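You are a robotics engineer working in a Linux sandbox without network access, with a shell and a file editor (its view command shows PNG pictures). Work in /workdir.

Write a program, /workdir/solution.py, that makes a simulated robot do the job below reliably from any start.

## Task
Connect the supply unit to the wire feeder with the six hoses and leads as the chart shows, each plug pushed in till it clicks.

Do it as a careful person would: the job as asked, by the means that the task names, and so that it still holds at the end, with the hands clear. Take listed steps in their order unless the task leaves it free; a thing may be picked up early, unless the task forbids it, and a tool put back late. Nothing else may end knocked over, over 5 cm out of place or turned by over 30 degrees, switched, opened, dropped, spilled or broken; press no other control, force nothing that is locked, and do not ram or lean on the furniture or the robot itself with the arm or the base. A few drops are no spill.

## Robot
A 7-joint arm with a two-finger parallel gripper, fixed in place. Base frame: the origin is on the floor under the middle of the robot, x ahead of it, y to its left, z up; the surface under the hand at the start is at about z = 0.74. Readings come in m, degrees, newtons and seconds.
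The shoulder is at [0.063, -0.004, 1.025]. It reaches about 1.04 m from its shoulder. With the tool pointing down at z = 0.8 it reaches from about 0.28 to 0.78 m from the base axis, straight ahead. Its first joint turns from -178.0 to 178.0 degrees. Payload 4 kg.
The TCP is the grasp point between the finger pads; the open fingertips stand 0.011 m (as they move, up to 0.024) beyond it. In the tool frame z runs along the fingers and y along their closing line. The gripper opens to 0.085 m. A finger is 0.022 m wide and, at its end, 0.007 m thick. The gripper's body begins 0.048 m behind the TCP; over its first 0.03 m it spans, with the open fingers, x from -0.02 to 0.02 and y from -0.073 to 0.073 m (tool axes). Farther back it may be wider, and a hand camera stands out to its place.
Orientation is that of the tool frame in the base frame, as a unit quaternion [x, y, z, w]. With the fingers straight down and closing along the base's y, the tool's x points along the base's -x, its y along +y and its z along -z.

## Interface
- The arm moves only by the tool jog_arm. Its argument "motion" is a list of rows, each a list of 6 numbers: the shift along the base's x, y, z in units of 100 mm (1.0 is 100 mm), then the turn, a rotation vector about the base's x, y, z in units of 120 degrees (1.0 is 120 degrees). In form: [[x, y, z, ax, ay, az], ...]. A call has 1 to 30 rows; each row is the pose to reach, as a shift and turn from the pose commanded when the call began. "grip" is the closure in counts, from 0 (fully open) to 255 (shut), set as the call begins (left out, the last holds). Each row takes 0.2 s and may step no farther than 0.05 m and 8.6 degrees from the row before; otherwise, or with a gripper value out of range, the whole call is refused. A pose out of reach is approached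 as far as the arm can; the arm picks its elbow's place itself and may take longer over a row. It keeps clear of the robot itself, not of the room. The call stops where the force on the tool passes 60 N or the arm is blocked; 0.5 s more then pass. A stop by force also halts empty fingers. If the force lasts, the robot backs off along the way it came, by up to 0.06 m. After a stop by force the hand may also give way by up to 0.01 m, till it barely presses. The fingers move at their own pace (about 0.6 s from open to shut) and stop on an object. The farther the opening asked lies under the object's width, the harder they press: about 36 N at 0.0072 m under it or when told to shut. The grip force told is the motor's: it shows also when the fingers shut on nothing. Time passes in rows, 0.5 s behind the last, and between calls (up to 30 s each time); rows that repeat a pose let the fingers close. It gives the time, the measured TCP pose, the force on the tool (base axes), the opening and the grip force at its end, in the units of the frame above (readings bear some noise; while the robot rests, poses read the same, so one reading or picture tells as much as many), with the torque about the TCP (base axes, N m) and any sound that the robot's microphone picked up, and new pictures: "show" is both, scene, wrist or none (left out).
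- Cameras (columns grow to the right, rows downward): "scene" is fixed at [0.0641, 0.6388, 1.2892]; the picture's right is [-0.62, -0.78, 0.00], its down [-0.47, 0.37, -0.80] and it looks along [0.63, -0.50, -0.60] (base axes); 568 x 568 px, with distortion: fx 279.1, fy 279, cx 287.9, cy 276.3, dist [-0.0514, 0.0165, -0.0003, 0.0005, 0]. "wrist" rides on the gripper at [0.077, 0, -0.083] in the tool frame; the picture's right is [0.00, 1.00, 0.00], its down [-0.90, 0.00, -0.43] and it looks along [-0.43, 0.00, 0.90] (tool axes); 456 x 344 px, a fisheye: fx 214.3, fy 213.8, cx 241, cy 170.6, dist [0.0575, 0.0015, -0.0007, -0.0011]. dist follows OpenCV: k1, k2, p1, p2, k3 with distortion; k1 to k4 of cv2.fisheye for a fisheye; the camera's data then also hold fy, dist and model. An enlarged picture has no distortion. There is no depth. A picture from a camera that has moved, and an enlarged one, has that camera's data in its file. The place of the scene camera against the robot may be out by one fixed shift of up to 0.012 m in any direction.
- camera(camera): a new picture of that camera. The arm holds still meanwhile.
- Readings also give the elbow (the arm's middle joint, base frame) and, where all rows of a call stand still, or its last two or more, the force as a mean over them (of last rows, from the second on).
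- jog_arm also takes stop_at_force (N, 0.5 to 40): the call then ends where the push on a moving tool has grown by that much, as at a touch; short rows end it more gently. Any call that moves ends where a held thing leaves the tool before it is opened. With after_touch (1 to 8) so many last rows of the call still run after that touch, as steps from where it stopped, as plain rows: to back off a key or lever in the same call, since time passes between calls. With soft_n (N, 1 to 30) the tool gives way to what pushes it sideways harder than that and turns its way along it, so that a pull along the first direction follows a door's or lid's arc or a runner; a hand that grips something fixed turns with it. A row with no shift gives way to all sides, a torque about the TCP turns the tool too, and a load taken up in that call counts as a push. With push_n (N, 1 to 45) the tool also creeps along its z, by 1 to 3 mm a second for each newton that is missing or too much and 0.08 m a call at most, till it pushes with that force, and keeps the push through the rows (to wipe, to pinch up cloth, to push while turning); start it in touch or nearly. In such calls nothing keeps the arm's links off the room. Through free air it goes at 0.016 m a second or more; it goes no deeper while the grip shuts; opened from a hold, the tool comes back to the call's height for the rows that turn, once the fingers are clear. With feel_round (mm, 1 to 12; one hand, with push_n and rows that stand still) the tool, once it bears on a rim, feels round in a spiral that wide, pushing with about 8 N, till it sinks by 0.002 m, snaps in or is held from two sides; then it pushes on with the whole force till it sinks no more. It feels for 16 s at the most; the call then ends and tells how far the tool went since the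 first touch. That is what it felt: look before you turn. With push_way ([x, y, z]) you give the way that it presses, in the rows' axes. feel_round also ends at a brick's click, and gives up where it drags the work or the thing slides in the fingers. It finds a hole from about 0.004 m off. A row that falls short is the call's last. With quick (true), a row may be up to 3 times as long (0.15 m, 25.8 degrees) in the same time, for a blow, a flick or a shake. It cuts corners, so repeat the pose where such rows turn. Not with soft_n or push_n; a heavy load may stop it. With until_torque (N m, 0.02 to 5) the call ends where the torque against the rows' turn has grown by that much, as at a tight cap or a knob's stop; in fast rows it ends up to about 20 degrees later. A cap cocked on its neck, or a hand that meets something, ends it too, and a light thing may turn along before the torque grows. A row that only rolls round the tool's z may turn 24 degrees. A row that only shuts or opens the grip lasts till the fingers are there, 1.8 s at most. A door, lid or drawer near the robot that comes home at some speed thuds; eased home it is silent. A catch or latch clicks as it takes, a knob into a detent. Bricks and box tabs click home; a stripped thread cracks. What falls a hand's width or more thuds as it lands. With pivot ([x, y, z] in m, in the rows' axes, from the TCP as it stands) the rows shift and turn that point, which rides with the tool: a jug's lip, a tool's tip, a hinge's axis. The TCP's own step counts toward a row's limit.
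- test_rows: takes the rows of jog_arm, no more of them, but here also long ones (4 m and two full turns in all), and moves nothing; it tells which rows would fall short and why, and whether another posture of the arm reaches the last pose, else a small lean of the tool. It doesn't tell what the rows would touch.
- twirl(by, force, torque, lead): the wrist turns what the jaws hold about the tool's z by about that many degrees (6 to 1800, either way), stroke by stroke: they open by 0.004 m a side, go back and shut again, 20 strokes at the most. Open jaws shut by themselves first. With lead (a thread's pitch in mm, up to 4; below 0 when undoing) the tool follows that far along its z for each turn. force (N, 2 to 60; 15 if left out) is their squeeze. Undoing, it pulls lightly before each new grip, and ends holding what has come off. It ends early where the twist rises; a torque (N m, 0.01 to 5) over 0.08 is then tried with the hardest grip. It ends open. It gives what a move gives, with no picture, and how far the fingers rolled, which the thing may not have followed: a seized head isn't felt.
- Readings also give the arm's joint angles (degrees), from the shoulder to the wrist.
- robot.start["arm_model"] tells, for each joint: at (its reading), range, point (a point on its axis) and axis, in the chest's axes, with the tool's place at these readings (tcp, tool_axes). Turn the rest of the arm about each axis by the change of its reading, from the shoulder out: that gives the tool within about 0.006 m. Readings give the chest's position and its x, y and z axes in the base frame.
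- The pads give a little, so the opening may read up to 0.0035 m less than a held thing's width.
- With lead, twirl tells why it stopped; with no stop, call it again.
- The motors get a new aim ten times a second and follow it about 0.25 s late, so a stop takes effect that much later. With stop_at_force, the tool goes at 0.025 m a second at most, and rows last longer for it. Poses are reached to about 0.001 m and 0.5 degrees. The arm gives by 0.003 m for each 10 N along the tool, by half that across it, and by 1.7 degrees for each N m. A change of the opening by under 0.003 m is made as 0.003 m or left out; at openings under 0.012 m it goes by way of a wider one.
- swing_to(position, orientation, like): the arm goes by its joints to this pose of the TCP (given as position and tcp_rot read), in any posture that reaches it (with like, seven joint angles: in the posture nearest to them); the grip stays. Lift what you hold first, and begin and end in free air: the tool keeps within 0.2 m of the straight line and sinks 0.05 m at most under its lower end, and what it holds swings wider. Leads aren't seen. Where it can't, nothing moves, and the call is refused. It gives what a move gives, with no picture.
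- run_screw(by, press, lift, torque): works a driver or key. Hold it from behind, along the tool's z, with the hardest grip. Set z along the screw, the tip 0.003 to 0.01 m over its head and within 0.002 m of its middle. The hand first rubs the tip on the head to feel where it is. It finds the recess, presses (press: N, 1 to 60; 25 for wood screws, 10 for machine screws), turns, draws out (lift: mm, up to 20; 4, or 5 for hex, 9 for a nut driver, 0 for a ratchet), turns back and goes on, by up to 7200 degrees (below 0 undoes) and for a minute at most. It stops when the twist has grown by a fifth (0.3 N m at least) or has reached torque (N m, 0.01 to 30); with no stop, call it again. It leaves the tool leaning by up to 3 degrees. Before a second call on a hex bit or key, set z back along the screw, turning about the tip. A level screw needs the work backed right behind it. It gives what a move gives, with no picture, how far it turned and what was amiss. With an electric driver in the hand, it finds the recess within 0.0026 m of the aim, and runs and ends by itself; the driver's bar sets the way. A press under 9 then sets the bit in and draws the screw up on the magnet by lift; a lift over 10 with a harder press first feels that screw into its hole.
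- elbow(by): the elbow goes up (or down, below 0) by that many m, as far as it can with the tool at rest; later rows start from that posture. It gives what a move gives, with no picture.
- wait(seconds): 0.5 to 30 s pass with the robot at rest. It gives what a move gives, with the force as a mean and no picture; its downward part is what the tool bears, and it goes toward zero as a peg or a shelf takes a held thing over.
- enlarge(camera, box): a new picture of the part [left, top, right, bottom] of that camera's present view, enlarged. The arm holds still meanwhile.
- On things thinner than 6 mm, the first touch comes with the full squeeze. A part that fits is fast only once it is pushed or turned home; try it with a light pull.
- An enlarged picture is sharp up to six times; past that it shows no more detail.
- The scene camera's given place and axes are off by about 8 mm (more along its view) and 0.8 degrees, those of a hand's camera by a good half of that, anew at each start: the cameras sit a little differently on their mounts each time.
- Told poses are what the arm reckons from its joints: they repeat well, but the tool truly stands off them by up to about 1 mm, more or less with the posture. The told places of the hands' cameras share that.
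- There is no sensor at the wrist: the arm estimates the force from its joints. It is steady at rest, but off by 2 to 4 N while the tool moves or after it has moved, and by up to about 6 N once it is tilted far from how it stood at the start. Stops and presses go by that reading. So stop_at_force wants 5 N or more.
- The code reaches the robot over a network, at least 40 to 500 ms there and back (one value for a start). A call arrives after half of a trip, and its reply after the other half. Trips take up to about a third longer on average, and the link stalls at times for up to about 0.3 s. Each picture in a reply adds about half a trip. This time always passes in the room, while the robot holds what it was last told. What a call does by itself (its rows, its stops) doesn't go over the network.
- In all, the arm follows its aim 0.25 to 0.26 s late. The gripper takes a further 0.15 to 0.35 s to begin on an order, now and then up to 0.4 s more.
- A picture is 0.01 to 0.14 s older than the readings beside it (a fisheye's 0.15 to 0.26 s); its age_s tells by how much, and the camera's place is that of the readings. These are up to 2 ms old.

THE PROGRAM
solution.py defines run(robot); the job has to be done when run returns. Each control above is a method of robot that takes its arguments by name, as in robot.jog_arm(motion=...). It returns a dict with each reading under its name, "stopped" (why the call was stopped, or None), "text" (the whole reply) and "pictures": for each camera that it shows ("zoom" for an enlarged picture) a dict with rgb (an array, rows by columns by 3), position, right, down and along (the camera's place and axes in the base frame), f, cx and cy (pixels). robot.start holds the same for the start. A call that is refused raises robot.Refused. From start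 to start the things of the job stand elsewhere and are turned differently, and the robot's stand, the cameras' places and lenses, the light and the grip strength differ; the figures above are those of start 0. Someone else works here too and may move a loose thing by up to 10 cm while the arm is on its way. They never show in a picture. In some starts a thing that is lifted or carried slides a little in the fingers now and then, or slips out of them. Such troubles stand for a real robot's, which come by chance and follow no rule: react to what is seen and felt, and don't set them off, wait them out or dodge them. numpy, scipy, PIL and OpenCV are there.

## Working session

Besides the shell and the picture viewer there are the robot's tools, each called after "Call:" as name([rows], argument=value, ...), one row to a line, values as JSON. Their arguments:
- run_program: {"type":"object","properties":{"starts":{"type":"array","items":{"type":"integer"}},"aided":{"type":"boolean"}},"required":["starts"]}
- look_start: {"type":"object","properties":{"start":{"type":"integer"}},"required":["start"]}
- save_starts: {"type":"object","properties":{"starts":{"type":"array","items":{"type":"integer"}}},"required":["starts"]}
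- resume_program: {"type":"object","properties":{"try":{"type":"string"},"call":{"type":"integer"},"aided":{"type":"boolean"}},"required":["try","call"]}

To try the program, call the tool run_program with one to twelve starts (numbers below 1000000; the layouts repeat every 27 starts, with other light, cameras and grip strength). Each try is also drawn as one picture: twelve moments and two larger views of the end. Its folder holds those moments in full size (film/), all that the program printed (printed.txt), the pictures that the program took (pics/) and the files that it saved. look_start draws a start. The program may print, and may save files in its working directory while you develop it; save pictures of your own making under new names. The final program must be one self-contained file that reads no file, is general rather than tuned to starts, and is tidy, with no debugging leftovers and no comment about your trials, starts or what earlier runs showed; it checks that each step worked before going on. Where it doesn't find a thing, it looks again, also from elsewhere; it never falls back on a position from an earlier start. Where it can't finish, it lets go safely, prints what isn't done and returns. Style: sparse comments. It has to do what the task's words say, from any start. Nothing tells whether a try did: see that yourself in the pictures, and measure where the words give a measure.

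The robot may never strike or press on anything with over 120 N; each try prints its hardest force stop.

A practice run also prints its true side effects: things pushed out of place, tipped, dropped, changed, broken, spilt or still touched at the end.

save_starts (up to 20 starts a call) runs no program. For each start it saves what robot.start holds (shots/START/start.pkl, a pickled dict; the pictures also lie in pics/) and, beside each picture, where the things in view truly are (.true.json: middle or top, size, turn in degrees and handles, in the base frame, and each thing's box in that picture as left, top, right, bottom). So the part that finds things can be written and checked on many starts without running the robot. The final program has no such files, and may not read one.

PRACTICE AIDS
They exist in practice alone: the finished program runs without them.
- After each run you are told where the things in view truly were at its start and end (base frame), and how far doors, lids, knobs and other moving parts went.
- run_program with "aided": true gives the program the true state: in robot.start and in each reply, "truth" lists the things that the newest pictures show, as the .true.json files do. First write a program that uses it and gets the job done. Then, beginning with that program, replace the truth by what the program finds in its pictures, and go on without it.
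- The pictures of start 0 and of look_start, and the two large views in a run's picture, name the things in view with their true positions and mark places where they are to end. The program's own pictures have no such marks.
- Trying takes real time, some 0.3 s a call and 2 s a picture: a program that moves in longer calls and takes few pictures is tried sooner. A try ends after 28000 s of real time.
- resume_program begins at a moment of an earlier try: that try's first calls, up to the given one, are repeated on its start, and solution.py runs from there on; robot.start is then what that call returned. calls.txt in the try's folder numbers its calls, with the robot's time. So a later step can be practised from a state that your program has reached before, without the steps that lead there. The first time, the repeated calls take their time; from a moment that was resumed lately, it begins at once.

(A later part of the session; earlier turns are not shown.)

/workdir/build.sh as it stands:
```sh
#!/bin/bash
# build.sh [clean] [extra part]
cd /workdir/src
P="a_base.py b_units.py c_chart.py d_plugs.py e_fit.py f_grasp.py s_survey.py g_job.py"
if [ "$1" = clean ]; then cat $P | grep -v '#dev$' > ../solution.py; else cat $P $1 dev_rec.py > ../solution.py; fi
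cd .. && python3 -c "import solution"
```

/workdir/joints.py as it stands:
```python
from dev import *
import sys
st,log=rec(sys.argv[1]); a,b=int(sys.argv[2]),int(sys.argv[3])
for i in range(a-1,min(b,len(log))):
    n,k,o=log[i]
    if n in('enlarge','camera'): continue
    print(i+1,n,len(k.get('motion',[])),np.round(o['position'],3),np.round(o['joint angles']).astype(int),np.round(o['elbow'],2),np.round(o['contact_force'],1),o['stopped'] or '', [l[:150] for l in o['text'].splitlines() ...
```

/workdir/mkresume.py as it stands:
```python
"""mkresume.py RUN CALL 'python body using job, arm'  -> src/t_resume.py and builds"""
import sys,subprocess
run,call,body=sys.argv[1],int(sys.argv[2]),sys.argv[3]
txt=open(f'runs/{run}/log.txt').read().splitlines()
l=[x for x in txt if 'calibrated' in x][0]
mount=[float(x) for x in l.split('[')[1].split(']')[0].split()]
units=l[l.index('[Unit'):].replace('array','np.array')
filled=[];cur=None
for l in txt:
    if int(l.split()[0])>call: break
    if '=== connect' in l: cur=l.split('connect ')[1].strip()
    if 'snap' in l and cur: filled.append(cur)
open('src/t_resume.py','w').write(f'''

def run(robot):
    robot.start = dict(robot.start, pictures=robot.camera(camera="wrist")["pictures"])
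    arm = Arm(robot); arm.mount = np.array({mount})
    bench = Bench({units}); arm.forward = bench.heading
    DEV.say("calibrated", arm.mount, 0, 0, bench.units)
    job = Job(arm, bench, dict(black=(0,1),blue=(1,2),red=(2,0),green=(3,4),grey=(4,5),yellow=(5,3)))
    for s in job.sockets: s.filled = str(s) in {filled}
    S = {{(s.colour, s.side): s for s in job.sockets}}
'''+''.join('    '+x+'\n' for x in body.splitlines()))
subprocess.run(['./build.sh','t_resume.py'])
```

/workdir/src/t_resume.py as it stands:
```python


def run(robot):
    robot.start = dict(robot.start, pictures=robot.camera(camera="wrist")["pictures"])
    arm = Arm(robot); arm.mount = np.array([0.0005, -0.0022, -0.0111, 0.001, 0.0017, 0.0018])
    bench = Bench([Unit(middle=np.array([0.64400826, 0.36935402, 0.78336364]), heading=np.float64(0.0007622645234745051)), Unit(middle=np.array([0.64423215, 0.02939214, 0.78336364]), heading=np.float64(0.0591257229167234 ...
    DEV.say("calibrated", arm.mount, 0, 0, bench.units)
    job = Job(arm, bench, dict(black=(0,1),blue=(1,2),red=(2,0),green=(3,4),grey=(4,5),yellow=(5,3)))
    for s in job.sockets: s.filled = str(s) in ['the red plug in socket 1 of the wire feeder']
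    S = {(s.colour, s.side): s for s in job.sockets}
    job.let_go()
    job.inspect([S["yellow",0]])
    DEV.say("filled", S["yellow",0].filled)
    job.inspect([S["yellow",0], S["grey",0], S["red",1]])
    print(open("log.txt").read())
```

Call:
resume_program(try="runs/014_start7", call=74)

```text
start 7: the program ran to its end; ended at 183 s after 23 calls; force stops 0; side effects: none; picture: runs/015_start7/film.png
truly, at the start (base frame, m): black current lead middle [0.51, 0.202, 0.745]; black plug middle [0.513, 0.5, 0.751], turned 4.0 degrees; black plug middle [0.506, -0.097, 0.751], turned 3.0 degrees; blue coolant hose middle [0.451, 0.313, 0.746]; blue plug middle [0.424, 0.597, 0.749], turned 172.0 degrees; blue plug middle [0.599, 0.067, 0.749], turned 43.0 degrees; red coolant hose middle [0.546, 0.112, 0.744]; red plug middle [0.578, 0.408, 0.749], turned -4.0 degrees; red plug middle [0.513, -0.184, 0.749], turned -4.0 degrees; green gas hose middle [0.461, 0.2, 0.744]; green plug middle [0.46, 0.498, 0.749], turned 4.0 degrees; green plug middle [0.46, -0.098, 0.749], turned 4.0 degrees; grey control lead middle [0.585, 0.217, 0.744]; grey plug middle [0.621, 0.511, 0.749], turned -5.0 degrees; grey plug middle [0.55, -0.078, 0.749], turned -5.0 degrees; yellow sensing lead middle [0.36, 0.124, 0.744]
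truly, at the end (base frame, m): black current lead middle [0.51, 0.202, 0.745]; black plug middle [0.513, 0.501, 0.751], turned 4.0 degrees; black plug middle [0.506, -0.097, 0.751], turned 5.0 degrees; blue coolant hose middle [0.453, 0.314, 0.747]; blue plug middle [0.421, 0.598, 0.749], turned 172.0 degrees; blue plug middle [0.599, 0.064, 0.749], turned 41.0 degrees; red coolant hose middle [0.536, 0.304, 0.754]; red plug middle [0.623, 0.569, 0.749], turned -21.0 degrees; red plug middle [0.628, 0.145, 0.785], turned -32.0 degrees; green gas hose middle [0.46, 0.2, 0.744]; green plug middle [0.46, 0.498, 0.749], turned 3.0 degrees; green plug middle [0.46, -0.098, 0.749], turned 4.0 degrees; grey control lead middle [0.586, 0.217, 0.744]; grey plug middle [0.621, 0.511, 0.749], turned -4.0 degrees; grey plug middle [0.55, -0.078, 0.749], turned -4.0 degrees; yellow sensing lead middle [0.433, 0.083, 0.752]
1 calibrated [0.0005 -0.0022 -0.0111 0.001 0.0017 0.0018] 0 0 [Unit(middle=array([0.64400826, 0.36935402, 0.78336364]), heading=np.float64(0.0007622645234745051)), Unit(middle=array([0.64423215, 0.02939214, 0.78336364]), heading=np.float64(0.05912572291672342))]
6 seat yellow 1.067 [0.0552 0.022 0.0412] 0.3734 1.687
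6 inspect the yellow plug in socket 6 of the supply unit score 1.067 out 4.936
6 === press home the yellow plug in socket 6 of the supply unit
7 hover [2.9 -0.212 0.0432]
7 grasp [0.0008 5.7 0] 0 True width 0.018 0.0055 [0.0552 0.0278 0.0586]
9 down [-0.0002 0.0002 0.0004] [-0.5 0.4 0.8]
10 shut 0.0176 [-0.8 1.1 0.4]
11   push 7.6 [0.602 -9.5 -1.9]
12   push 13.7 [0.773 -10.6 -2]
13   ! jog_arm None ['heard: snap']
13   push 9.4 [0.67 -15 -1.6]
19 seat yellow 1.071 [0.0553 0.0158 0.0418] 0.1358 2.478
19 inspect the yellow plug in socket 6 of the supply unit score 1.071 out -1.26
19 filled True
21 seat red 1.138 [-0.0539 0.0155 0.0429] 0.01798 1.503
21 inspect the red plug in socket 1 of the wire feeder score 1.138 out -1.519
23 seat yellow 0.9739 [0.0552 0.0157 0.0416] 0.1166 2.711
23 inspect the yellow plug in socket 6 of the supply unit score 0.9739 out -1.4
23 seat grey 0.1398 [0.101 -0.0053 0.0446] 0.1946 -1.06
23 inspect the grey plug in socket 5 of the supply unit score 0.1398 out -22.31
```

```bash
cd /workdir && python3 mkresume.py 014_start16 196 'job.overview()
DEV.say(arm.reply["joint angles"], len(job.plugs))
job.overview()
DEV.say(arm.reply["joint angles"], len(job.plugs))
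print(open("log.txt").read())'
```

```text
(no output)
```

Call:
resume_program(try="runs/014_start16", call=196)

```text
start 16: the program ran to its end; ended at 404 s after 14 calls; force stops 0; side effects: none; picture: runs/016_start16/film.png
truly, at the start (base frame, m): black current lead middle [0.505, 0.175, 0.746]; black plug middle [0.514, 0.473, 0.751], turned -6.0 degrees; black plug middle [0.501, -0.123, 0.751], turned -2.0 degrees; blue coolant hose middle [0.389, 0.279, 0.746]; blue plug middle [0.451, 0.567, 0.749], turned -8.0 degrees; blue plug middle [0.25, 0.023, 0.749], turned 142.0 degrees; red coolant hose middle [0.603, 0.157, 0.744]; red plug middle [0.61, 0.455, 0.749], turned 2.0 degrees; red plug middle [0.594, -0.141, 0.749], turned 4.0 degrees; green gas hose middle [0.49, 0.174, 0.747]; green plug middle [0.477, 0.461, 0.749], turned 170.0 degrees; green plug middle [0.623, -0.079, 0.749], turned 38.0 degrees; grey control lead middle [0.494, 0.071, 0.745]; grey plug middle [0.546, 0.363, 0.749], turned 174.0 degrees; grey plug middle [0.47, -0.223, 0.749], turned 1.0 degrees; yellow sensing lead middle [0.387, 0.062, 0.744]
truly, at the end (base frame, m): black current lead middle [0.505, 0.175, 0.746]; black plug middle [0.511, 0.474, 0.751], turned -3.0 degrees; black plug middle [0.499, -0.123, 0.751], turned 178.0 degrees; blue coolant hose middle [0.425, 0.269, 0.744]; blue plug middle [0.461, 0.564, 0.749], turned -9.0 degrees; blue plug middle [0.352, -0.015, 0.749], turned -29.0 degrees; red coolant hose middle [0.582, 0.276, 0.752]; red plug middle [0.636, 0.557, 0.749], turned -2.0 degrees; red plug middle [0.628, 0.095, 0.785], turned 88.0 degrees; green gas hose middle [0.529, 0.188, 0.747]; green plug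 middle [0.462, 0.476, 0.749], turned 3.0 degrees; green plug middle [0.631, -0.092, 0.749], turned -159.0 degrees; grey control lead middle [0.49, 0.071, 0.744]; grey plug middle [0.536, 0.364, 0.749], turned 174.0 degrees; grey plug middle [0.459, -0.223, 0.749], turned -1.0 degrees; yellow sensing lead middle [0.424, 0.04, 0.755]
1 calibrated [-0.0081 -0.001 0.0007 0.0001 0.0053 -0.0033] 0 0 [Unit(middle=array([0.64503533, 0.31990289, 0.78411101]), heading=np.float64(0.05361957326686373)), Unit(middle=array([ 0.64521758, -0.0203207 ,  0.78411101]), heading=np.float64(0.03617525231960206))]
8 seat black 0.04694 [-0.101 0.0097 0.0441] 0.08668 0.3734
8 inspect the black plug in socket 2 of the wire feeder score 0.04694 out -7.276
10 seat grey 0.1548 [0.102 -0.006 0.0443] -1.095 -0.439
10 inspect the grey plug in socket 5 of the supply unit score 0.1548 out -22.99
10 seat green 0.1319 [0.146 -0.006 0.0441] -1.153 -1.448
10 inspect the green plug in socket 4 of the supply unit score 0.1319 out -22.95
10 [9.4, 55.4, -49.5, 51.4, -135.1, -81.2, -46.6] 10
14 [-47.2, 34.5, -67.7, 67.0, -149.2, -102.9, -12.3] 10
```

```bash
cd /workdir && python3 mkresume.py 014_start16 22 'for pos, head in (((0.55, 0.3, 0.82), 0), ((0.40, -0.12, 0.83), -90), ((0.45, 0.45, 0.83), 95)):
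    arm.reply = robot.swing_to(position=[0.483,-0.11,1.11], orientation=attitude(0,-6).as_quat().tolist(), like=[27.,38,85,70,-34,107,-132]); arm.resync()
    DEV.say("bad", arm.reply["joint angles"])
    for k in range(3): arm.move(np.array(pos), attitude(head))
    DEV.say("low", arm.position, arm.reply["joint angles"])
    job.overview()
    DEV.say("after", arm.position, arm.reply["joint angles"], len(job.plugs))
print(open("log.txt").read())'
```

```text
(no output)
```

Call:
resume_program(try="runs/014_start16", call=22)

```text
start 16: the program crashed; ended at 105 s after 13 calls; force stops 0; side effects: none; picture: runs/017_start16/film.png
truly, at the start (base frame, m): black current lead middle [0.505, 0.175, 0.746]; black plug middle [0.514, 0.473, 0.751], turned -6.0 degrees; black plug middle [0.501, -0.123, 0.751], turned -2.0 degrees; blue coolant hose middle [0.389, 0.279, 0.746]; blue plug middle [0.451, 0.567, 0.749], turned -8.0 degrees; blue plug middle [0.25, 0.023, 0.749], turned 142.0 degrees; red coolant hose middle [0.603, 0.157, 0.744]; red plug middle [0.61, 0.455, 0.749], turned 2.0 degrees; red plug middle [0.594, -0.141, 0.749], turned 4.0 degrees; green gas hose middle [0.49, 0.174, 0.747]; green plug middle [0.477, 0.461, 0.749], turned 170.0 degrees; green plug middle [0.623, -0.079, 0.749], turned 38.0 degrees; grey control lead middle [0.494, 0.071, 0.745]; grey plug middle [0.546, 0.363, 0.749], turned 174.0 degrees; grey plug middle [0.47, -0.223, 0.749], turned 1.0 degrees; yellow sensing lead middle [0.387, 0.062, 0.744]
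truly, at the end (base frame, m): black current lead middle [0.505, 0.175, 0.746]; black plug middle [0.514, 0.473, 0.751], turned -6.0 degrees; black plug middle [0.501, -0.123, 0.751], turned -2.0 degrees; blue coolant hose middle [0.389, 0.279, 0.746]; blue plug middle [0.451, 0.567, 0.749], turned -8.0 degrees; blue plug middle [0.25, 0.023, 0.749], turned 142.0 degrees; red coolant hose middle [0.603, 0.157, 0.744]; red plug middle [0.61, 0.455, 0.749], turned 2.0 degrees; red plug middle [0.594, -0.141, 0.749], turned 4.0 degrees; green gas hose middle [0.49, 0.174, 0.747]; green plug middle [0.477, 0.461, 0.749], turned 170.0 degrees; green plug middle [0.623, -0.079, 0.749], turned 38.0 degrees; grey control lead middle [0.494, 0.071, 0.745]; grey plug middle [0.546, 0.363, 0.749], turned 174.0 degrees; grey plug middle [0.47, -0.223, 0.749], turned 1.0 degrees; yellow sensing lead middle [0.387, 0.062, 0.744]
Traceback (most recent call last):
  File "solution.py", line 1695, in run
    _run(DEV.rec)
    ~~~~^^^^^^^^^
  File "solution.py", line 1626, in run
    arm.reply = robot.swing_to(position=[0.483,-0.11,1.11], orientation=attitude(0,-6).as_quat().tolist(), like=[27.,38,85,70,-34,107,-132]); arm.resync()
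                ~~~~~~~~~~~~~~^^^^^^^^^^^^^^^^^^^^^^^^^^^^^^^^^^^^^^^^^^^^^^^^^^^^^^^^^^^^^^^^^^^^^^^^^^^^^^^^^^^^^^^^^^^^^^^^^^^^^^^^^^^^^^
  File "solution.py", line 1642, in g
    out = f(**kw)
Refused: it found no way there; nothing moved
```

```bash
cd /workdir && cat runs/017_start16/log.txt | cut -c1-250; python3 joints.py 017_start16 1 14 | cut -c1-250
```

```text
1 calibrated [-0.0081 -0.001 0.0007 0.0001 0.0053 -0.0033] 0 0 [Unit(middle=array([0.64503533, 0.31990289, 0.78411101]), heading=np.float64(0.05361957326686373)), Unit(middle=array([ 0.64521758, -0.0203207 ,  0.78411101]), heading=np.float64(0.036175
2 bad [26.8, 36.8, 82.6, 70.0, -32.9, 105.7, -133.5]
5 low [0.55 0.3 0.82] [63.2, 66.5, 73.7, 77.5, -63.4, 80.6, -171.5]
6   ! jog_arm None ['out of reach, approached as far as the arm can: row 5 (row 5: joint 6, 7 at its end (1 is at the shoulder); short by 0.007 m and 0.0 degrees)']
6 WRIST FLIPPED [63.5, 68.9, 108.3, 62.7, -79.6, 117.2, -175.3]
12 after [0.483 -0.111 1.1] [16.7, 26.1, 52.5, 69.7, 162.5, -98.6, 31.7] 12
2 swing_to 0 [ 0.483 -0.11   1.11 ] [  27   37   83   70  -33  106 -134] [0.29 0.11 1.36] [ 0.5 -0.1  0.4]  []
3 jog_arm 13 [0.55 0.3  0.82] [  63   66   74   77  -63   81 -172] [0.24 0.34 1.19] [ 0.2 -0.1 -0.4]  []
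4 jog_arm 2 [0.55 0.3  0.82] [  63   66   74   78  -63   81 -172] [0.24 0.34 1.19] [ 0.  -0.3 -0.1]  []
5 jog_arm 2 [0.55 0.3  0.82] [  63   66   74   78  -63   81 -172] [0.24 0.34 1.19] [ 0.1 -0.6  0.1]  []
6 jog_arm 9 [0.524 0.33  0.989] [  64   69  108   63  -80  117 -175] [0.25 0.35 1.17] [ 1.1 -0.2  0.4]  ['out of reach, approached as far as the arm can: row 5 (row 5: joint 6, 7 at its end (1 is at the shoulder); short by 0.007 m and 0.0 degrees)']
7 jog_arm 14 [0.415 0.071 1.105] [ 76  24  95  90 -24  92 -71] [0.12 0.17 1.41] [ 0.8 -0.6  0.2]  []
8 swing_to 0 [0.415 0.071 1.105] [ 59   9  56  90 173 -86  -2] [0.1  0.05 1.44] [-0.2 -0.3  1.2]  []
9 jog_arm 9 [0.483 0.384 1.108] [  52   44   45   37  143 -111  -28] [0.25 0.23 1.33] [ 1.  -0.4  0. ]  []
11 jog_arm 12 [ 0.483 -0.111  1.109] [ 17  26  52  70 162 -99  32] [0.24 0.05 1.4 ] [ 1.  -0.3  0.7]  []
```

```bash
cd /workdir && python3 mkresume.py 014_start16 22 'for pos, head, like in (((0.40, -0.12, 0.83), -90, [27.,38,85,70,-34,107,-132]), ((0.45, 0.45, 0.83), 95, [10.,10,0,85,0,85,-100]), ((0.55, -0.05, 0.82), 0, [-30.,30,-70,85,30,85,140]), ((0.33, 0.05, 0.83), -110, [10.,10,0,85,0,85,100])):
    for place, h in product(((0.415,0.07,1.105), (0.45,0.2,1.1), (0.42,-0.1,1.15)), (0, 60, -60)):
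        try:
            arm.reply = robot.swing_to(position=list(place), orientation=attitude(h).as_quat().tolist(), like=like); arm.resync()
            if not arm.wrist_back: break
        except robot.Refused: pass
    DEV.say("bad", arm.reply["joint angles"])
    for k in range(3): arm.move(np.array(pos), attitude(head))
    DEV.say("low", arm.position, arm.reply["joint angles"])
    job.overview()
    DEV.say("after", arm.position, arm.reply["joint angles"], len(job.plugs))
print(open("log.txt").read())'
```

```text
(no output)
```

Call:
resume_program(try="runs/014_start16", call=22)

```text
start 16: the program ran to its end; ended at 239 s after 41 calls; force stops 0; side effects: none; picture: runs/018_start16/film.png
truly, at the start (base frame, m): black current lead middle [0.505, 0.175, 0.746]; black plug middle [0.514, 0.473, 0.751], turned -6.0 degrees; black plug middle [0.501, -0.123, 0.751], turned -2.0 degrees; blue coolant hose middle [0.389, 0.279, 0.746]; blue plug middle [0.451, 0.567, 0.749], turned -8.0 degrees; blue plug middle [0.25, 0.023, 0.749], turned 142.0 degrees; red coolant hose middle [0.603, 0.157, 0.744]; red plug middle [0.61, 0.455, 0.749], turned 2.0 degrees; red plug middle [0.594, -0.141, 0.749], turned 4.0 degrees; green gas hose middle [0.49, 0.174, 0.747]; green plug middle [0.477, 0.461, 0.749], turned 170.0 degrees; green plug middle [0.623, -0.079, 0.749], turned 38.0 degrees; grey control lead middle [0.494, 0.071, 0.745]; grey plug middle [0.546, 0.363, 0.749], turned 174.0 degrees; grey plug middle [0.47, -0.223, 0.749], turned 1.0 degrees; yellow sensing lead middle [0.387, 0.062, 0.744]
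truly, at the end (base frame, m): black current lead middle [0.505, 0.175, 0.746]; black plug middle [0.514, 0.473, 0.751], turned -6.0 degrees; black plug middle [0.501, -0.123, 0.751], turned -2.0 degrees; blue coolant hose middle [0.389, 0.279, 0.746]; blue plug middle [0.451, 0.567, 0.749], turned -8.0 degrees; blue plug middle [0.25, 0.023, 0.749], turned 142.0 degrees; red coolant hose middle [0.603, 0.157, 0.744]; red plug middle [0.61, 0.455, 0.749], turned 2.0 degrees; red plug middle [0.594, -0.141, 0.749], turned 4.0 degrees; green gas hose middle [0.49, 0.174, 0.747]; green plug middle [0.477, 0.461, 0.749], turned 170.0 degrees; green plug middle [0.623, -0.079, 0.749], turned 38.0 degrees; grey control lead middle [0.494, 0.071, 0.745]; grey plug middle [0.546, 0.363, 0.749], turned 174.0 degrees; grey plug middle [0.47, -0.223, 0.749], turned 1.0 degrees; yellow sensing lead middle [0.387, 0.062, 0.744]
1 calibrated [-0.0081 -0.001 0.0007 0.0001 0.0053 -0.0033] 0 0 [Unit(middle=array([0.64503533, 0.31990289, 0.78411101]), heading=np.float64(0.05361957326686373)), Unit(middle=array([ 0.64521758, -0.0203207 ,  0.78411101]), heading=np.float64(0.03617525231960206))]
2 bad [70.6, 37.6, 109.6, 90.2, -36.2, 101.8, -144.7]
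5 low [0.4 -0.12 0.83] [29.6, 77.3, 105.6, 121.5, -70.6, 96.5, -175.4]
6 WRIST FLIPPED [27.4, 38.2, 85.6, 70.1, -34.4, 106.7, -132.2]
11 after [0.482 0.384 1.1] [53.0, 44.3, 49.3, 36.1, 139.8, -111.8, -26.6] 12
12 bad [71.6, 12.7, 76.1, 90.4, -12.3, 86.4, -174.9]
15 low [0.45 0.45 0.83] [66.4, 53.7, 36.4, 70.0, -31.2, 66.2, -114.3]
16   ! jog_arm None ['out of reach, approached as far as the arm can: row 14 (row 14: joint 6, 7 at its end (1 is at the shoulder); short by 0.003 m and 1.0 degrees)']
16 WRIST FLIPPED [64.1, 55.5, 87.4, 43.7, -65.8, 117.3, -175.0]
21 after [0.483 -0.111 1.1] [17.3, 26.3, 53.3, 69.6, 162.3, -98.7, 31.8] 12
22 bad [-44.3, 19.9, -76.7, 87.3, 19.4, 87.8, 147.7]
25 low [0.55 -0.0503 0.82] [-35.7, 52.3, -52.8, 93.1, 46.9, 59.6, 148.4]
26 WRIST FLIPPED [-46.6, 33.7, -65.4, 66.7, 29.4, 102.7, 169.5]
31 after [0.482 0.384 1.1] [53.1, 44.0, 48.6, 36.7, 140.7, -111.2, -27.3] 12
32 bad [-43.8, 20.4, -76.9, 86.9, 20.1, 88.5, 147.1]
35 low [0.33 0.05 0.83] [-14.9, 22.6, -31.5, 134.4, 24.9, 28.3, 33.3]
36 WRIST FLIPPED [-44.0, 30.8, -56.6, 66.8, 24.4, 100.7, 173.3]
41 after [0.482 0.384 1.1] [52.9, 44.2, 48.6, 36.3, 140.4, -111.6, -26.7] 12
```

```bash
cd /workdir && ./build.sh
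```

```text
(no output)
```

Call:
run_program(starts=[40,43,32,46,52,6,8,9,10,12,14,17])

```text
start 40: the program ran to its end; ended at 762 s after 433 calls; force stops 0; side effects: none; picture: runs/019_start40/film.png
truly, at the start (base frame, m): black current lead middle [0.603, 0.034, 0.745]; black plug middle [0.564, 0.331, 0.751], turned 11.0 degrees; black plug middle [0.642, -0.262, 0.751], turned 11.0 degrees; blue coolant hose middle [0.389, 0.145, 0.744]; blue plug middle [0.414, 0.442, 0.749], turned -3.0 degrees; blue plug middle [0.362, -0.151, 0.749], turned -3.0 degrees; red coolant hose middle [0.662, 0.143, 0.744]; red plug middle [0.664, 0.441, 0.749], turned 2.0 degrees; red plug middle [0.66, -0.155, 0.749], turned 2.0 degrees; green gas hose middle [0.46, 0.216, 0.748]; green plug middle [0.541, 0.488, 0.749], turned 1.0 degrees; green plug middle [0.272, 0.007, 0.716], turned 175.0 degrees; grey control lead middle [0.511, 0.085, 0.744]; grey plug middle [0.481, 0.38, 0.749], turned 7.0 degrees; grey plug middle [0.541, -0.21, 0.749], turned 5.0 degrees; yellow sensing lead middle [0.479, 0.202, 0.744]
truly, at the end (base frame, m): black current lead middle [0.557, 0.241, 0.76]; black plug middle [0.679, 0.435, 0.785], turned 90.0 degrees; black plug middle [0.679, 0.049, 0.785], turned 125.0 degrees; blue coolant hose middle [0.553, 0.196, 0.774]; blue plug middle [0.678, 0.389, 0.785], turned -108.0 degrees; blue plug middle [0.678, 0.003, 0.785], turned 106.0 degrees; red coolant hose middle [0.533, 0.219, 0.761]; red plug middle [0.678, 0.343, 0.785], turned 91.0 degrees; red plug middle [0.678, 0.095, 0.785], turned 91.0 degrees; green gas hose middle [0.553, 0.108, 0.767]; green plug middle [0.678, 0.297, 0.785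], turned -90.0 degrees; green plug middle [0.678, -0.089, 0.785], turned -90.0 degrees; grey control lead middle [0.554, 0.059, 0.77]; grey plug middle [0.676, 0.251, 0.785], turned -88.0 degrees; grey plug middle [0.676, -0.135, 0.785], turned -99.0 degrees; yellow sensing lead middle [0.528, 0.081, 0.763]
All twelve plugs are home.

start 43: the program ran to its end; ended at 1108 s after 548 calls; force stops 0; side effects: none; picture: runs/019_start43/film.png
truly, at the start (base frame, m): black current lead middle [0.505, 0.175, 0.746]; black plug middle [0.514, 0.473, 0.751], turned -6.0 degrees; black plug middle [0.501, -0.123, 0.751], turned -2.0 degrees; blue coolant hose middle [0.389, 0.279, 0.746]; blue plug middle [0.451, 0.567, 0.749], turned -8.0 degrees; blue plug middle [0.25, 0.023, 0.749], turned 142.0 degrees; red coolant hose middle [0.603, 0.157, 0.744]; red plug middle [0.61, 0.455, 0.749], turned 2.0 degrees; red plug middle [0.594, -0.141, 0.749], turned 4.0 degrees; green gas hose middle [0.49, 0.174, 0.747]; green plug middle [0.477, 0.461, 0.749], turned 170.0 degrees; green plug middle [0.623, -0.079, 0.749], turned 38.0 degrees; grey control lead middle [0.494, 0.071, 0.745]; grey plug middle [0.546, 0.363, 0.749], turned 174.0 degrees; grey plug middle [0.47, -0.223, 0.749], turned 1.0 degrees; yellow sensing lead middle [0.387, 0.062, 0.744]
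truly, at the end (base frame, m): black current lead middle [0.505, 0.242, 0.763]; black plug middle [0.629, 0.435, 0.785], turned -89.0 degrees; black plug middle [0.629, 0.049, 0.785], turned -91.0 degrees; blue coolant hose middle [0.505, 0.197, 0.766]; blue plug middle [0.628, 0.389, 0.785], turned -91.0 degrees; blue plug middle [0.628, 0.004, 0.785], turned 155.0 degrees; red coolant hose middle [0.494, 0.237, 0.758]; red plug middle [0.628, 0.344, 0.785], turned -91.0 degrees; red plug middle [0.628, 0.095, 0.785], turned 91.0 degrees; green gas hose middle [0.539, 0.129, 0.757]; green plug middle [0.628, 0.297, 0.785], turned -91.0 degrees; green plug middle [0.632, -0.131, 0.749], turned -163.0 degrees; grey control lead middle [0.51, 0.066, 0.763]; grey plug middle [0.626, 0.251, 0.785], turned 90.0 degrees; grey plug middle [0.626, -0.135, 0.786], turned 90.0 degrees; yellow sensing lead middle [0.479, 0.085, 0.762]
Trying again: there is no room for the fingers beside the green plug.
Trying again: the green lead was missed.
Trying again: the blue lead slipped out of the fingers.
Trying again: the green lead can't be reached.
Trying again: there is no room for the fingers beside the green lead.
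Trying again: the green lead can't be reached.
Trying again: the green lead can't be reached.
Trying again: the green lead can't be reached.
Trying again: the green lead can't be reached.
Trying again: there is no room for the fingers beside the green lead.
Trying again: the green lead can't be reached.
Not done: the green plug in socket 5 of the wire feeder.

start 32: the program ran to its end; ended at 847 s after 479 calls; force stops 0; side effects: none; picture: runs/019_start32/film.png
truly, at the start (base frame, m): black current lead middle [0.453, 0.12, 0.745]; black plug middle [0.458, 0.418, 0.751], turned 2.0 degrees; black plug middle [0.447, -0.179, 0.751], turned 2.0 degrees; blue coolant hose middle [0.314, 0.088, 0.744]; blue plug middle [0.296, 0.385, 0.749], turned 6.0 degrees; blue plug middle [0.331, -0.21, 0.749], turned 6.0 degrees; red coolant hose middle [0.551, 0.235, 0.744]; red plug middle [0.567, 0.532, 0.749], turned -3.0 degrees; red plug middle [0.536, -0.063, 0.749], turned 0.0 degrees; green gas hose middle [0.428, 0.199, 0.744]; green plug middle [0.43, 0.497, 0.749], turned 2.0 degrees; green plug middle [0.425, -0.099, 0.749], turned 2.0 degrees; grey control lead middle [0.568, 0.13, 0.744]; grey plug middle [0.584, 0.426, 0.749], turned -3.0 degrees; grey plug middle [0.565, -0.167, 0.749], turned 2.0 degrees; yellow sensing lead middle [0.355, 0.265, 0.744]
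truly, at the end (base frame, m): black current lead middle [0.456, 0.289, 0.763]; black plug middle [0.579, 0.485, 0.785], turned -90.0 degrees; black plug middle [0.579, 0.099, 0.785], turned -89.0 degrees; blue coolant hose middle [0.453, 0.246, 0.775]; blue plug middle [0.578, 0.439, 0.785], turned -89.0 degrees; blue plug middle [0.578, 0.053, 0.785], turned 142.0 degrees; red coolant hose middle [0.431, 0.278, 0.761]; red plug middle [0.578, 0.393, 0.785], turned -83.0 degrees; red plug middle [0.577, 0.145, 0.785], turned 94.0 degrees; green gas hose middle [0.454, 0.158, 0.765]; green plug middle [0.578, 0.347, 0.785], turned -90.0 degrees; green plug middle [0.578, -0.039, 0.785], turned -90.0 degrees; grey control lead middle [0.455, 0.119, 0.773]; grey plug middle [0.576, 0.301, 0.785], turned -92.0 degrees; grey plug middle [0.576, -0.085, 0.786], turned -88.0 degrees; yellow sensing lead middle [0.428, 0.128, 0.763]
Trying again: the green plug sits badly in the fingers.
All twelve plugs are home.

start 46: the program ran to its end; ended at 973 s after 493 calls; force stops 0; side effects: none; picture: runs/019_start46/film.png
truly, at the start (base frame, m): black current lead middle [0.466, 0.105, 0.748]; black plug middle [0.574, 0.375, 0.758], turned 145.0 degrees; black plug middle [0.45, -0.189, 0.751], turned 4.0 degrees; blue coolant hose middle [0.301, 0.101, 0.744]; blue plug middle [0.317, 0.398, 0.749], turned -1.0 degrees; blue plug middle [0.284, -0.197, 0.749], turned -1.0 degrees; red coolant hose middle [0.546, 0.249, 0.744]; red plug middle [0.557, 0.546, 0.749], turned 2.0 degrees; red plug middle [0.535, -0.049, 0.749], turned 2.0 degrees; green gas hose middle [0.408, 0.219, 0.744]; green plug middle [0.406, 0.517, 0.749],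 turned -1.0 degrees; green plug middle [0.413, -0.079, 0.749], turned 2.0 degrees; grey control lead middle [0.562, 0.127, 0.743]; grey plug middle [0.58, 0.422, 0.751], turned 149.0 degrees; grey plug middle [0.565, -0.17, 0.749], turned 0.0 degrees; yellow sensing lead middle [0.473, 0.283, 0.744]
truly, at the end (base frame, m): black current lead middle [0.456, 0.291, 0.762]; black plug middle [0.579, 0.485, 0.785], turned -89.0 degrees; black plug middle [0.579, 0.099, 0.785], turned -93.0 degrees; blue coolant hose middle [0.455, 0.247, 0.768]; blue plug middle [0.578, 0.439, 0.785], turned 65.0 degrees; blue plug middle [0.578, 0.053, 0.785], turned -91.0 degrees; red coolant hose middle [0.445, 0.286, 0.758]; red plug middle [0.578, 0.393, 0.785], turned -90.0 degrees; red plug middle [0.578, 0.145, 0.785], turned 91.0 degrees; green gas hose middle [0.455, 0.156, 0.764]; green plug middle [0.578, 0.347, 0.785], turned 3.0 degrees; green plug middle [0.578, -0.039, 0.785], turned -92.0 degrees; grey control lead middle [0.453, 0.112, 0.765]; grey plug middle [0.576, 0.301, 0.785], turned -89.0 degrees; grey plug middle [0.576, -0.085, 0.785], turned -90.0 degrees; yellow sensing lead middle [0.45, 0.168, 0.759]
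Trying again: the green plug sits badly in the fingers.
All twelve plugs are home.

start 52: the program ran to its end; ended at 818 s after 471 calls; force stops 0; side effects: none; picture: runs/019_start52/film.png
truly, at the start (base frame, m): black current lead middle [0.49, 0.153, 0.745]; black plug middle [0.466, 0.451, 0.751], turned 8.0 degrees; black plug middle [0.513, -0.145, 0.751], turned 8.0 degrees; blue coolant hose middle [0.351, 0.136, 0.746]; blue plug middle [0.295, 0.428, 0.749], turned 5.0 degrees; blue plug middle [0.403, -0.156, 0.749], turned -177.0 degrees; red coolant hose middle [0.558, 0.251, 0.744]; red plug middle [0.552, 0.549, 0.749], turned 3.0 degrees; red plug middle [0.563, -0.046, 0.749], turned 3.0 degrees; green gas hose middle [0.36, 0.163, 0.745]; green plug middle [0.382, 0.459, 0.749], turned 0.0 degrees; green plug middle [0.349, -0.133, 0.749], turned 7.0 degrees; grey control lead middle [0.573, 0.145, 0.744]; grey plug middle [0.564, 0.442, 0.749], turned 5.0 degrees; grey plug middle [0.583, -0.151, 0.749], turned 4.0 degrees; yellow sensing lead middle [0.371, 0.28, 0.744]
truly, at the end (base frame, m): black current lead middle [0.456, 0.343, 0.761]; black plug middle [0.579, 0.535, 0.785], turned -82.0 degrees; black plug middle [0.579, 0.149, 0.785], turned -93.0 degrees; blue coolant hose middle [0.454, 0.287, 0.772]; blue plug middle [0.578, 0.489, 0.785], turned -89.0 degrees; blue plug middle [0.578, 0.103, 0.785], turned -89.0 degrees; red coolant hose middle [0.432, 0.32, 0.761]; red plug middle [0.578, 0.443, 0.785], turned -90.0 degrees; red plug middle [0.578, 0.195, 0.785], turned 117.0 degrees; green gas hose middle [0.453, 0.206, 0.767]; green plug middle [0.578, 0.397, 0.785], turned -87.0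 degrees; green plug middle [0.578, 0.012, 0.785], turned -92.0 degrees; grey control lead middle [0.455, 0.159, 0.76]; grey plug middle [0.576, 0.351, 0.785], turned -110.0 degrees; grey plug middle [0.576, -0.035, 0.786], turned 3.0 degrees; yellow sensing lead middle [0.439, 0.217, 0.765]
Trying again: the red lead slipped out of the fingers.
All twelve plugs are home.

start 6: the program ran to its end; ended at 708 s after 390 calls; force stops 0; side effects: none; picture: runs/019_start6/film.png
truly, at the start (base frame, m): black current lead middle [0.518, 0.109, 0.747]; black plug middle [0.507, 0.406, 0.751], turned -2.0 degrees; black plug middle [0.516, -0.188, 0.751], turned -5.0 degrees; blue coolant hose middle [0.368, -0.025, 0.744]; blue plug middle [0.366, 0.273, 0.749], turned 2.0 degrees; blue plug middle [0.366, -0.323, 0.749], turned -1.0 degrees; red coolant hose middle [0.593, 0.088, 0.744]; red plug middle [0.589, 0.386, 0.749], turned 175.0 degrees; red plug middle [0.597, -0.21, 0.749], turned 5.0 degrees; green gas hose middle [0.541, 0.192, 0.745]; green plug middle [0.579, 0.484, 0.749], turned 4.0 degrees; green plug middle [0.475, -0.097, 0.749], turned -5.0 degrees; grey control lead middle [0.512, 0.008, 0.744]; grey plug middle [0.517, 0.301, 0.749], turned 172.0 degrees; grey plug middle [0.497, -0.286, 0.749], turned 6.0 degrees; yellow sensing lead middle [0.343, 0.061, 0.744]
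truly, at the end (base frame, m): black current lead middle [0.503, 0.188, 0.766]; black plug middle [0.629, 0.385, 0.785], turned -89.0 degrees; black plug middle [0.629, 0.0, 0.785], turned -95.0 degrees; blue coolant hose middle [0.504, 0.147, 0.769]; blue plug middle [0.628, 0.339, 0.785], turned -91.0 degrees; blue plug middle [0.628, -0.046, 0.785], turned 131.0 degrees; red coolant hose middle [0.501, 0.174, 0.764]; red plug middle [0.628, 0.294, 0.785], turned 88.0 degrees; red plug middle [0.628, 0.045, 0.785], turned 91.0 degrees; green gas hose middle [0.507, 0.062, 0.761]; green plug middle [0.628, 0.247, 0.785], turned -87.0 degrees; green plug middle [0.628, -0.138, 0.785], turned -91.0 degrees; grey control lead middle [0.506, 0.016, 0.762]; grey plug middle [0.626, 0.201, 0.785], turned -88.0 degrees; grey plug middle [0.626, -0.185, 0.786], turned -85.0 degrees; yellow sensing lead middle [0.479, 0.036, 0.763]
All twelve plugs are home.

start 8: the program ran to its end; ended at 731 s after 427 calls; force stops 0; side effects: none; picture: runs/019_start8/film.png
truly, at the start (base frame, m): black current lead middle [0.536, 0.018, 0.747]; black plug middle [0.491, 0.312, 0.751], turned 2.0 degrees; black plug middle [0.578, -0.276, 0.751], turned 1.0 degrees; blue coolant hose middle [0.328, 0.043, 0.744]; blue plug middle [0.299, 0.339, 0.749], turned 8.0 degrees; blue plug middle [0.357, -0.254, 0.749], turned 8.0 degrees; red coolant hose middle [0.591, 0.155, 0.744]; red plug middle [0.598, 0.453, 0.749], turned 1.0 degrees; red plug middle [0.584, -0.142, 0.749], turned 1.0 degrees; green gas hose middle [0.393, 0.003, 0.744]; green plug middle [0.394, 0.3, 0.749], turned 2.0 degrees; green plug middle [0.394, -0.295, 0.749], turned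 3.0 degrees; grey control lead middle [0.536, 0.134, 0.744]; grey plug middle [0.542, 0.43, 0.749], turned -1.0 degrees; grey plug middle [0.526, -0.161, 0.749], turned 7.0 degrees; yellow sensing lead middle [0.449, 0.197, 0.744]
truly, at the end (base frame, m): black current lead middle [0.506, 0.18, 0.766]; black plug middle [0.629, 0.385, 0.785], turned -89.0 degrees; black plug middle [0.629, -0.001, 0.785], turned -92.0 degrees; blue coolant hose middle [0.503, 0.146, 0.773]; blue plug middle [0.628, 0.339, 0.785], turned -90.0 degrees; blue plug middle [0.627, -0.047, 0.785], turned -148.0 degrees; red coolant hose middle [0.496, 0.177, 0.761]; red plug middle [0.628, 0.293, 0.785], turned 89.0 degrees; red plug middle [0.628, 0.045, 0.785], turned 91.0 degrees; green gas hose middle [0.504, 0.055, 0.769]; green plug middle [0.628, 0.247, 0.785], turned -70.0 degrees; green plug middle [0.628, -0.139, 0.785], turned -92.0 degrees; grey control lead middle [0.516, 0.036, 0.765]; grey plug middle [0.626, 0.201, 0.785], turned -112.0 degrees; grey plug middle [0.626, -0.184, 0.785], turned -93.0 degrees; yellow sensing lead middle [0.479, 0.033, 0.761]
Trying again: the black lead slipped out of the fingers.
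Trying again: the red lead slipped out of the fingers.
All twelve plugs are home.

start 9: the program ran to its end; ended at 844 s after 415 calls; force stops 0; side effects: none; picture: runs/019_start9/film.png
truly, at the start (base frame, m): black current lead middle [0.37, 0.211, 0.746]; black plug middle [0.441, 0.497, 0.751], turned -27.0 degrees; black plug middle [0.367, -0.085, 0.751], turned -173.0 degrees; blue coolant hose middle [0.272, 0.185, 0.744]; blue plug middle [0.255, 0.482, 0.749], turned 7.0 degrees; blue plug middle [0.288, -0.113, 0.749], turned 9.0 degrees; red coolant hose middle [0.579, 0.203, 0.744]; red plug middle [0.57, 0.501, 0.749], turned 4.0 degrees; red plug middle [0.587, -0.095, 0.749], turned 4.0 degrees; green gas hose middle [0.406, 0.312, 0.744]; green plug middle [0.416, 0.609, 0.749], turned -11.0 degrees; green plug middle [0.407, 0.014, 0.749], turned 0.0 degrees; grey control lead middle [0.49, 0.3, 0.744]; grey plug middle [0.499, 0.597, 0.749], turned 0.0 degrees; grey plug middle [0.481, 0.004, 0.749], turned 0.0 degrees; yellow sensing lead middle [0.314, 0.305, 0.744]
truly, at the end (base frame, m): black current lead middle [0.454, 0.39, 0.764]; black plug middle [0.579, 0.585, 0.785], turned -89.0 degrees; black plug middle [0.579, 0.199, 0.785], turned -92.0 degrees; blue coolant hose middle [0.453, 0.346, 0.773]; blue plug middle [0.578, 0.539, 0.785], turned -97.0 degrees; blue plug middle [0.578, 0.154, 0.785], turned -94.0 degrees; red coolant hose middle [0.437, 0.367, 0.757]; red plug middle [0.578, 0.494, 0.785], turned -89.0 degrees; red plug middle [0.578, 0.245, 0.785], turned 95.0 degrees; green gas hose middle [0.455, 0.26, 0.766]; green plug middle [0.578, 0.447, 0.785], turned 24.0 degrees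; green plug middle [0.578, 0.062, 0.785], turned -95.0 degrees; grey control lead middle [0.458, 0.215, 0.764]; grey plug middle [0.576, 0.401, 0.785], turned -99.0 degrees; grey plug middle [0.576, 0.015, 0.785], turned -90.0 degrees; yellow sensing lead middle [0.429, 0.234, 0.763]
All twelve plugs are home.

start 10: the program ran to its end; ended at 782 s after 437 calls; force stops 0; side effects: none; picture: runs/019_start10/film.png
truly, at the start (base frame, m): black current lead middle [0.456, 0.262, 0.745]; black plug middle [0.456, 0.561, 0.751], turned 3.0 degrees; black plug middle [0.455, -0.037, 0.751], turned 3.0 degrees; blue coolant hose middle [0.299, 0.297, 0.744]; blue plug middle [0.32, 0.594, 0.749], turned -2.0 degrees; blue plug middle [0.277, 0.0, 0.749], turned -2.0 degrees; red coolant hose middle [0.54, 0.333, 0.744]; red plug middle [0.539, 0.631, 0.749], turned 2.0 degrees; red plug middle [0.54, 0.035, 0.749], turned 2.0 degrees; green gas hose middle [0.426, 0.355, 0.744]; green plug middle [0.425, 0.653, 0.749], turned 2.0 degrees; green plug middle [0.427, 0.057, 0.749], turned 2.0 degrees; grey control lead middle [0.503, 0.279, 0.744]; grey plug middle [0.503, 0.575, 0.749], turned 1.0 degrees; grey plug middle [0.504, -0.018, 0.749], turned 1.0 degrees; yellow sensing lead middle [0.38, 0.195, 0.744]
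truly, at the end (base frame, m): black current lead middle [0.455, 0.391, 0.764]; black plug middle [0.579, 0.585, 0.785], turned 86.0 degrees; black plug middle [0.579, 0.2, 0.785], turned 156.0 degrees; blue coolant hose middle [0.453, 0.347, 0.772]; blue plug middle [0.578, 0.539, 0.785], turned -93.0 degrees; blue plug middle [0.578, 0.154, 0.785], turned -91.0 degrees; red coolant hose middle [0.435, 0.352, 0.757]; red plug middle [0.578, 0.493, 0.785], turned -86.0 degrees; red plug middle [0.578, 0.245, 0.785], turned -105.0 degrees; green gas hose middle [0.454, 0.257, 0.766]; green plug middle [0.578, 0.447, 0.785], turned -28.0 degrees; green plug middle [0.578, 0.062, 0.785], turned -94.0 degrees; grey control lead middle [0.455, 0.212, 0.763]; grey plug middle [0.576, 0.401, 0.785], turned 107.0 degrees; grey plug middle [0.576, 0.015, 0.785], turned -89.0 degrees; yellow sensing lead middle [0.428, 0.232, 0.763]
All twelve plugs are home.

start 12: the program ran to its end; ended at 758 s after 423 calls; force stops 0; side effects: none; picture: runs/019_start12/film.png
truly, at the start (base frame, m): black current lead middle [0.463, 0.21, 0.745]; black plug middle [0.447, 0.509, 0.751], turned 6.0 degrees; black plug middle [0.479, -0.088, 0.751], turned 7.0 degrees; blue coolant hose middle [0.3, 0.182, 0.744]; blue plug middle [0.282, 0.48, 0.749], turned 7.0 degrees; blue plug middle [0.318, -0.115, 0.749], turned 6.0 degrees; red coolant hose middle [0.514, 0.343, 0.748]; red plug middle [0.557, 0.625, 0.749], turned 1.0 degrees; red plug middle [0.337, 0.131, 0.749], turned 117.0 degrees; green gas hose middle [0.417, 0.369, 0.744]; green plug middle [0.419, 0.667, 0.749], turned 2.0 degrees; green plug middle [0.415, 0.071, 0.749], turned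 2.0 degrees; grey control lead middle [0.528, 0.201, 0.744]; grey plug middle [0.516, 0.497, 0.749], turned 4.0 degrees; grey plug middle [0.542, -0.096, 0.749], turned 5.0 degrees; yellow sensing lead middle [0.383, 0.282, 0.744]
truly, at the end (base frame, m): black current lead middle [0.454, 0.388, 0.761]; black plug middle [0.579, 0.585, 0.785], turned 89.0 degrees; black plug middle [0.579, 0.2, 0.785], turned -125.0 degrees; blue coolant hose middle [0.454, 0.347, 0.773]; blue plug middle [0.578, 0.539, 0.785], turned 97.0 degrees; blue plug middle [0.578, 0.153, 0.785], turned -155.0 degrees; red coolant hose middle [0.442, 0.396, 0.76]; red plug middle [0.578, 0.493, 0.785], turned 88.0 degrees; red plug middle [0.578, 0.245, 0.785], turned 92.0 degrees; green gas hose middle [0.455, 0.256, 0.765]; green plug middle [0.578, 0.447, 0.785], turned 0.0 degrees; green plug middle [0.578, 0.062, 0.785], turned -94.0 degrees; grey control lead middle [0.458, 0.213, 0.761]; grey plug middle [0.576, 0.401, 0.785], turned 78.0 degrees; grey plug middle [0.576, 0.015, 0.785], turned -87.0 degrees; yellow sensing lead middle [0.428, 0.232, 0.762]
Trying again: there is no room for the fingers beside the red plug.
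All twelve plugs are home.

start 14: the program ran to its end; ended at 682 s after 399 calls; force stops 0; side effects: none; picture: runs/019_start14/film.png
truly, at the start (base frame, m): black current lead middle [0.501, 0.111, 0.745]; black plug middle [0.502, 0.41, 0.751], turned 3.0 degrees; black plug middle [0.5, -0.188, 0.751], turned 4.0 degrees; blue coolant hose middle [0.3, 0.031, 0.744]; blue plug middle [0.305, 0.329, 0.749], turned 1.0 degrees; blue plug middle [0.294, -0.267, 0.749], turned 1.0 degrees; red coolant hose middle [0.607, 0.112, 0.744]; red plug middle [0.601, 0.41, 0.749], turned 3.0 degrees; red plug middle [0.612, -0.186, 0.749], turned 3.0 degrees; green gas hose middle [0.462, 0.081, 0.745]; green plug middle [0.456, 0.378, 0.749], turned -86.0 degrees; green plug middle [0.455, -0.216, 0.749], turned 1.0 degrees; grey control lead middle [0.561, 0.088, 0.744]; grey plug middle [0.549, 0.385, 0.749], turned 4.0 degrees; grey plug middle [0.574, -0.208, 0.749], turned 4.0 degrees; yellow sensing lead middle [0.457, 0.195, 0.744]
truly, at the end (base frame, m): black current lead middle [0.504, 0.191, 0.765]; black plug middle [0.629, 0.385, 0.785], turned -87.0 degrees; black plug middle [0.629, 0.0, 0.785], turned 129.0 degrees; blue coolant hose middle [0.503, 0.146, 0.771]; blue plug middle [0.628, 0.339, 0.785], turned -93.0 degrees; blue plug middle [0.628, -0.046, 0.785], turned -178.0 degrees; red coolant hose middle [0.486, 0.189, 0.757]; red plug middle [0.628, 0.294, 0.785], turned -89.0 degrees; red plug middle [0.628, 0.045, 0.785], turned -134.0 degrees; green gas hose middle [0.504, 0.054, 0.768]; green plug middle [0.628, 0.247, 0.785], turned -92.0 degrees; green plug middle [0.628, -0.138, 0.785], turned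 -65.0 degrees; grey control lead middle [0.506, 0.014, 0.761]; grey plug middle [0.626, 0.201, 0.785], turned -65.0 degrees; grey plug middle [0.626, -0.185, 0.785], turned -81.0 degrees; yellow sensing lead middle [0.48, 0.04, 0.762]
All twelve plugs are home.

start 17: the program ran to its end; ended at 660 s after 398 calls; force stops 0; side effects: none; picture: runs/019_start17/film.png
truly, at the start (base frame, m): black current lead middle [0.448, 0.037, 0.745]; black plug middle [0.448, 0.336, 0.751], turned 3.0 degrees; black plug middle [0.449, -0.262, 0.751], turned 4.0 degrees; blue coolant hose middle [0.314, 0.098, 0.744]; blue plug middle [0.311, 0.396, 0.749], turned 3.0 degrees; blue plug middle [0.316, -0.2, 0.749], turned 3.0 degrees; red coolant hose middle [0.549, 0.18, 0.744]; red plug middle [0.55, 0.478, 0.749], turned 2.0 degrees; red plug middle [0.546, -0.118, 0.749], turned 2.0 degrees; green gas hose middle [0.419, 0.14, 0.744]; green plug middle [0.421, 0.438, 0.749], turned 2.0 degrees; green plug middle [0.416, -0.158, 0.749], turned 2.0 degrees; grey control lead middle [0.479, 0.165, 0.744]; grey plug middle [0.464, 0.461, 0.749], turned 4.0 degrees; grey plug middle [0.494, -0.131, 0.749], turned 4.0 degrees; yellow sensing lead middle [0.353, 0.21, 0.744]
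truly, at the end (base frame, m): black current lead middle [0.454, 0.237, 0.765]; black plug middle [0.579, 0.435, 0.785], turned -85.0 degrees; black plug middle [0.579, 0.049, 0.785], turned 126.0 degrees; blue coolant hose middle [0.454, 0.196, 0.773]; blue plug middle [0.578, 0.389, 0.785], turned -121.0 degrees; blue plug middle [0.578, 0.003, 0.785], turned -89.0 degrees; red coolant hose middle [0.439, 0.241, 0.757]; red plug middle [0.578, 0.344, 0.785], turned -88.0 degrees; red plug middle [0.578, 0.095, 0.785], turned 92.0 degrees; green gas hose middle [0.454, 0.108, 0.766]; green plug middle [0.578, 0.297, 0.785], turned -7.0 degrees; green plug middle [0.578, -0.088, 0.785], turned -93.0 degrees; grey control lead middle [0.457, 0.067, 0.761]; grey plug middle [0.576, 0.251, 0.785], turned -175.0 degrees; grey plug middle [0.576, -0.135, 0.785], turned -85.0 degrees; yellow sensing lead middle [0.428, 0.082, 0.763]
All twelve plugs are home.
```

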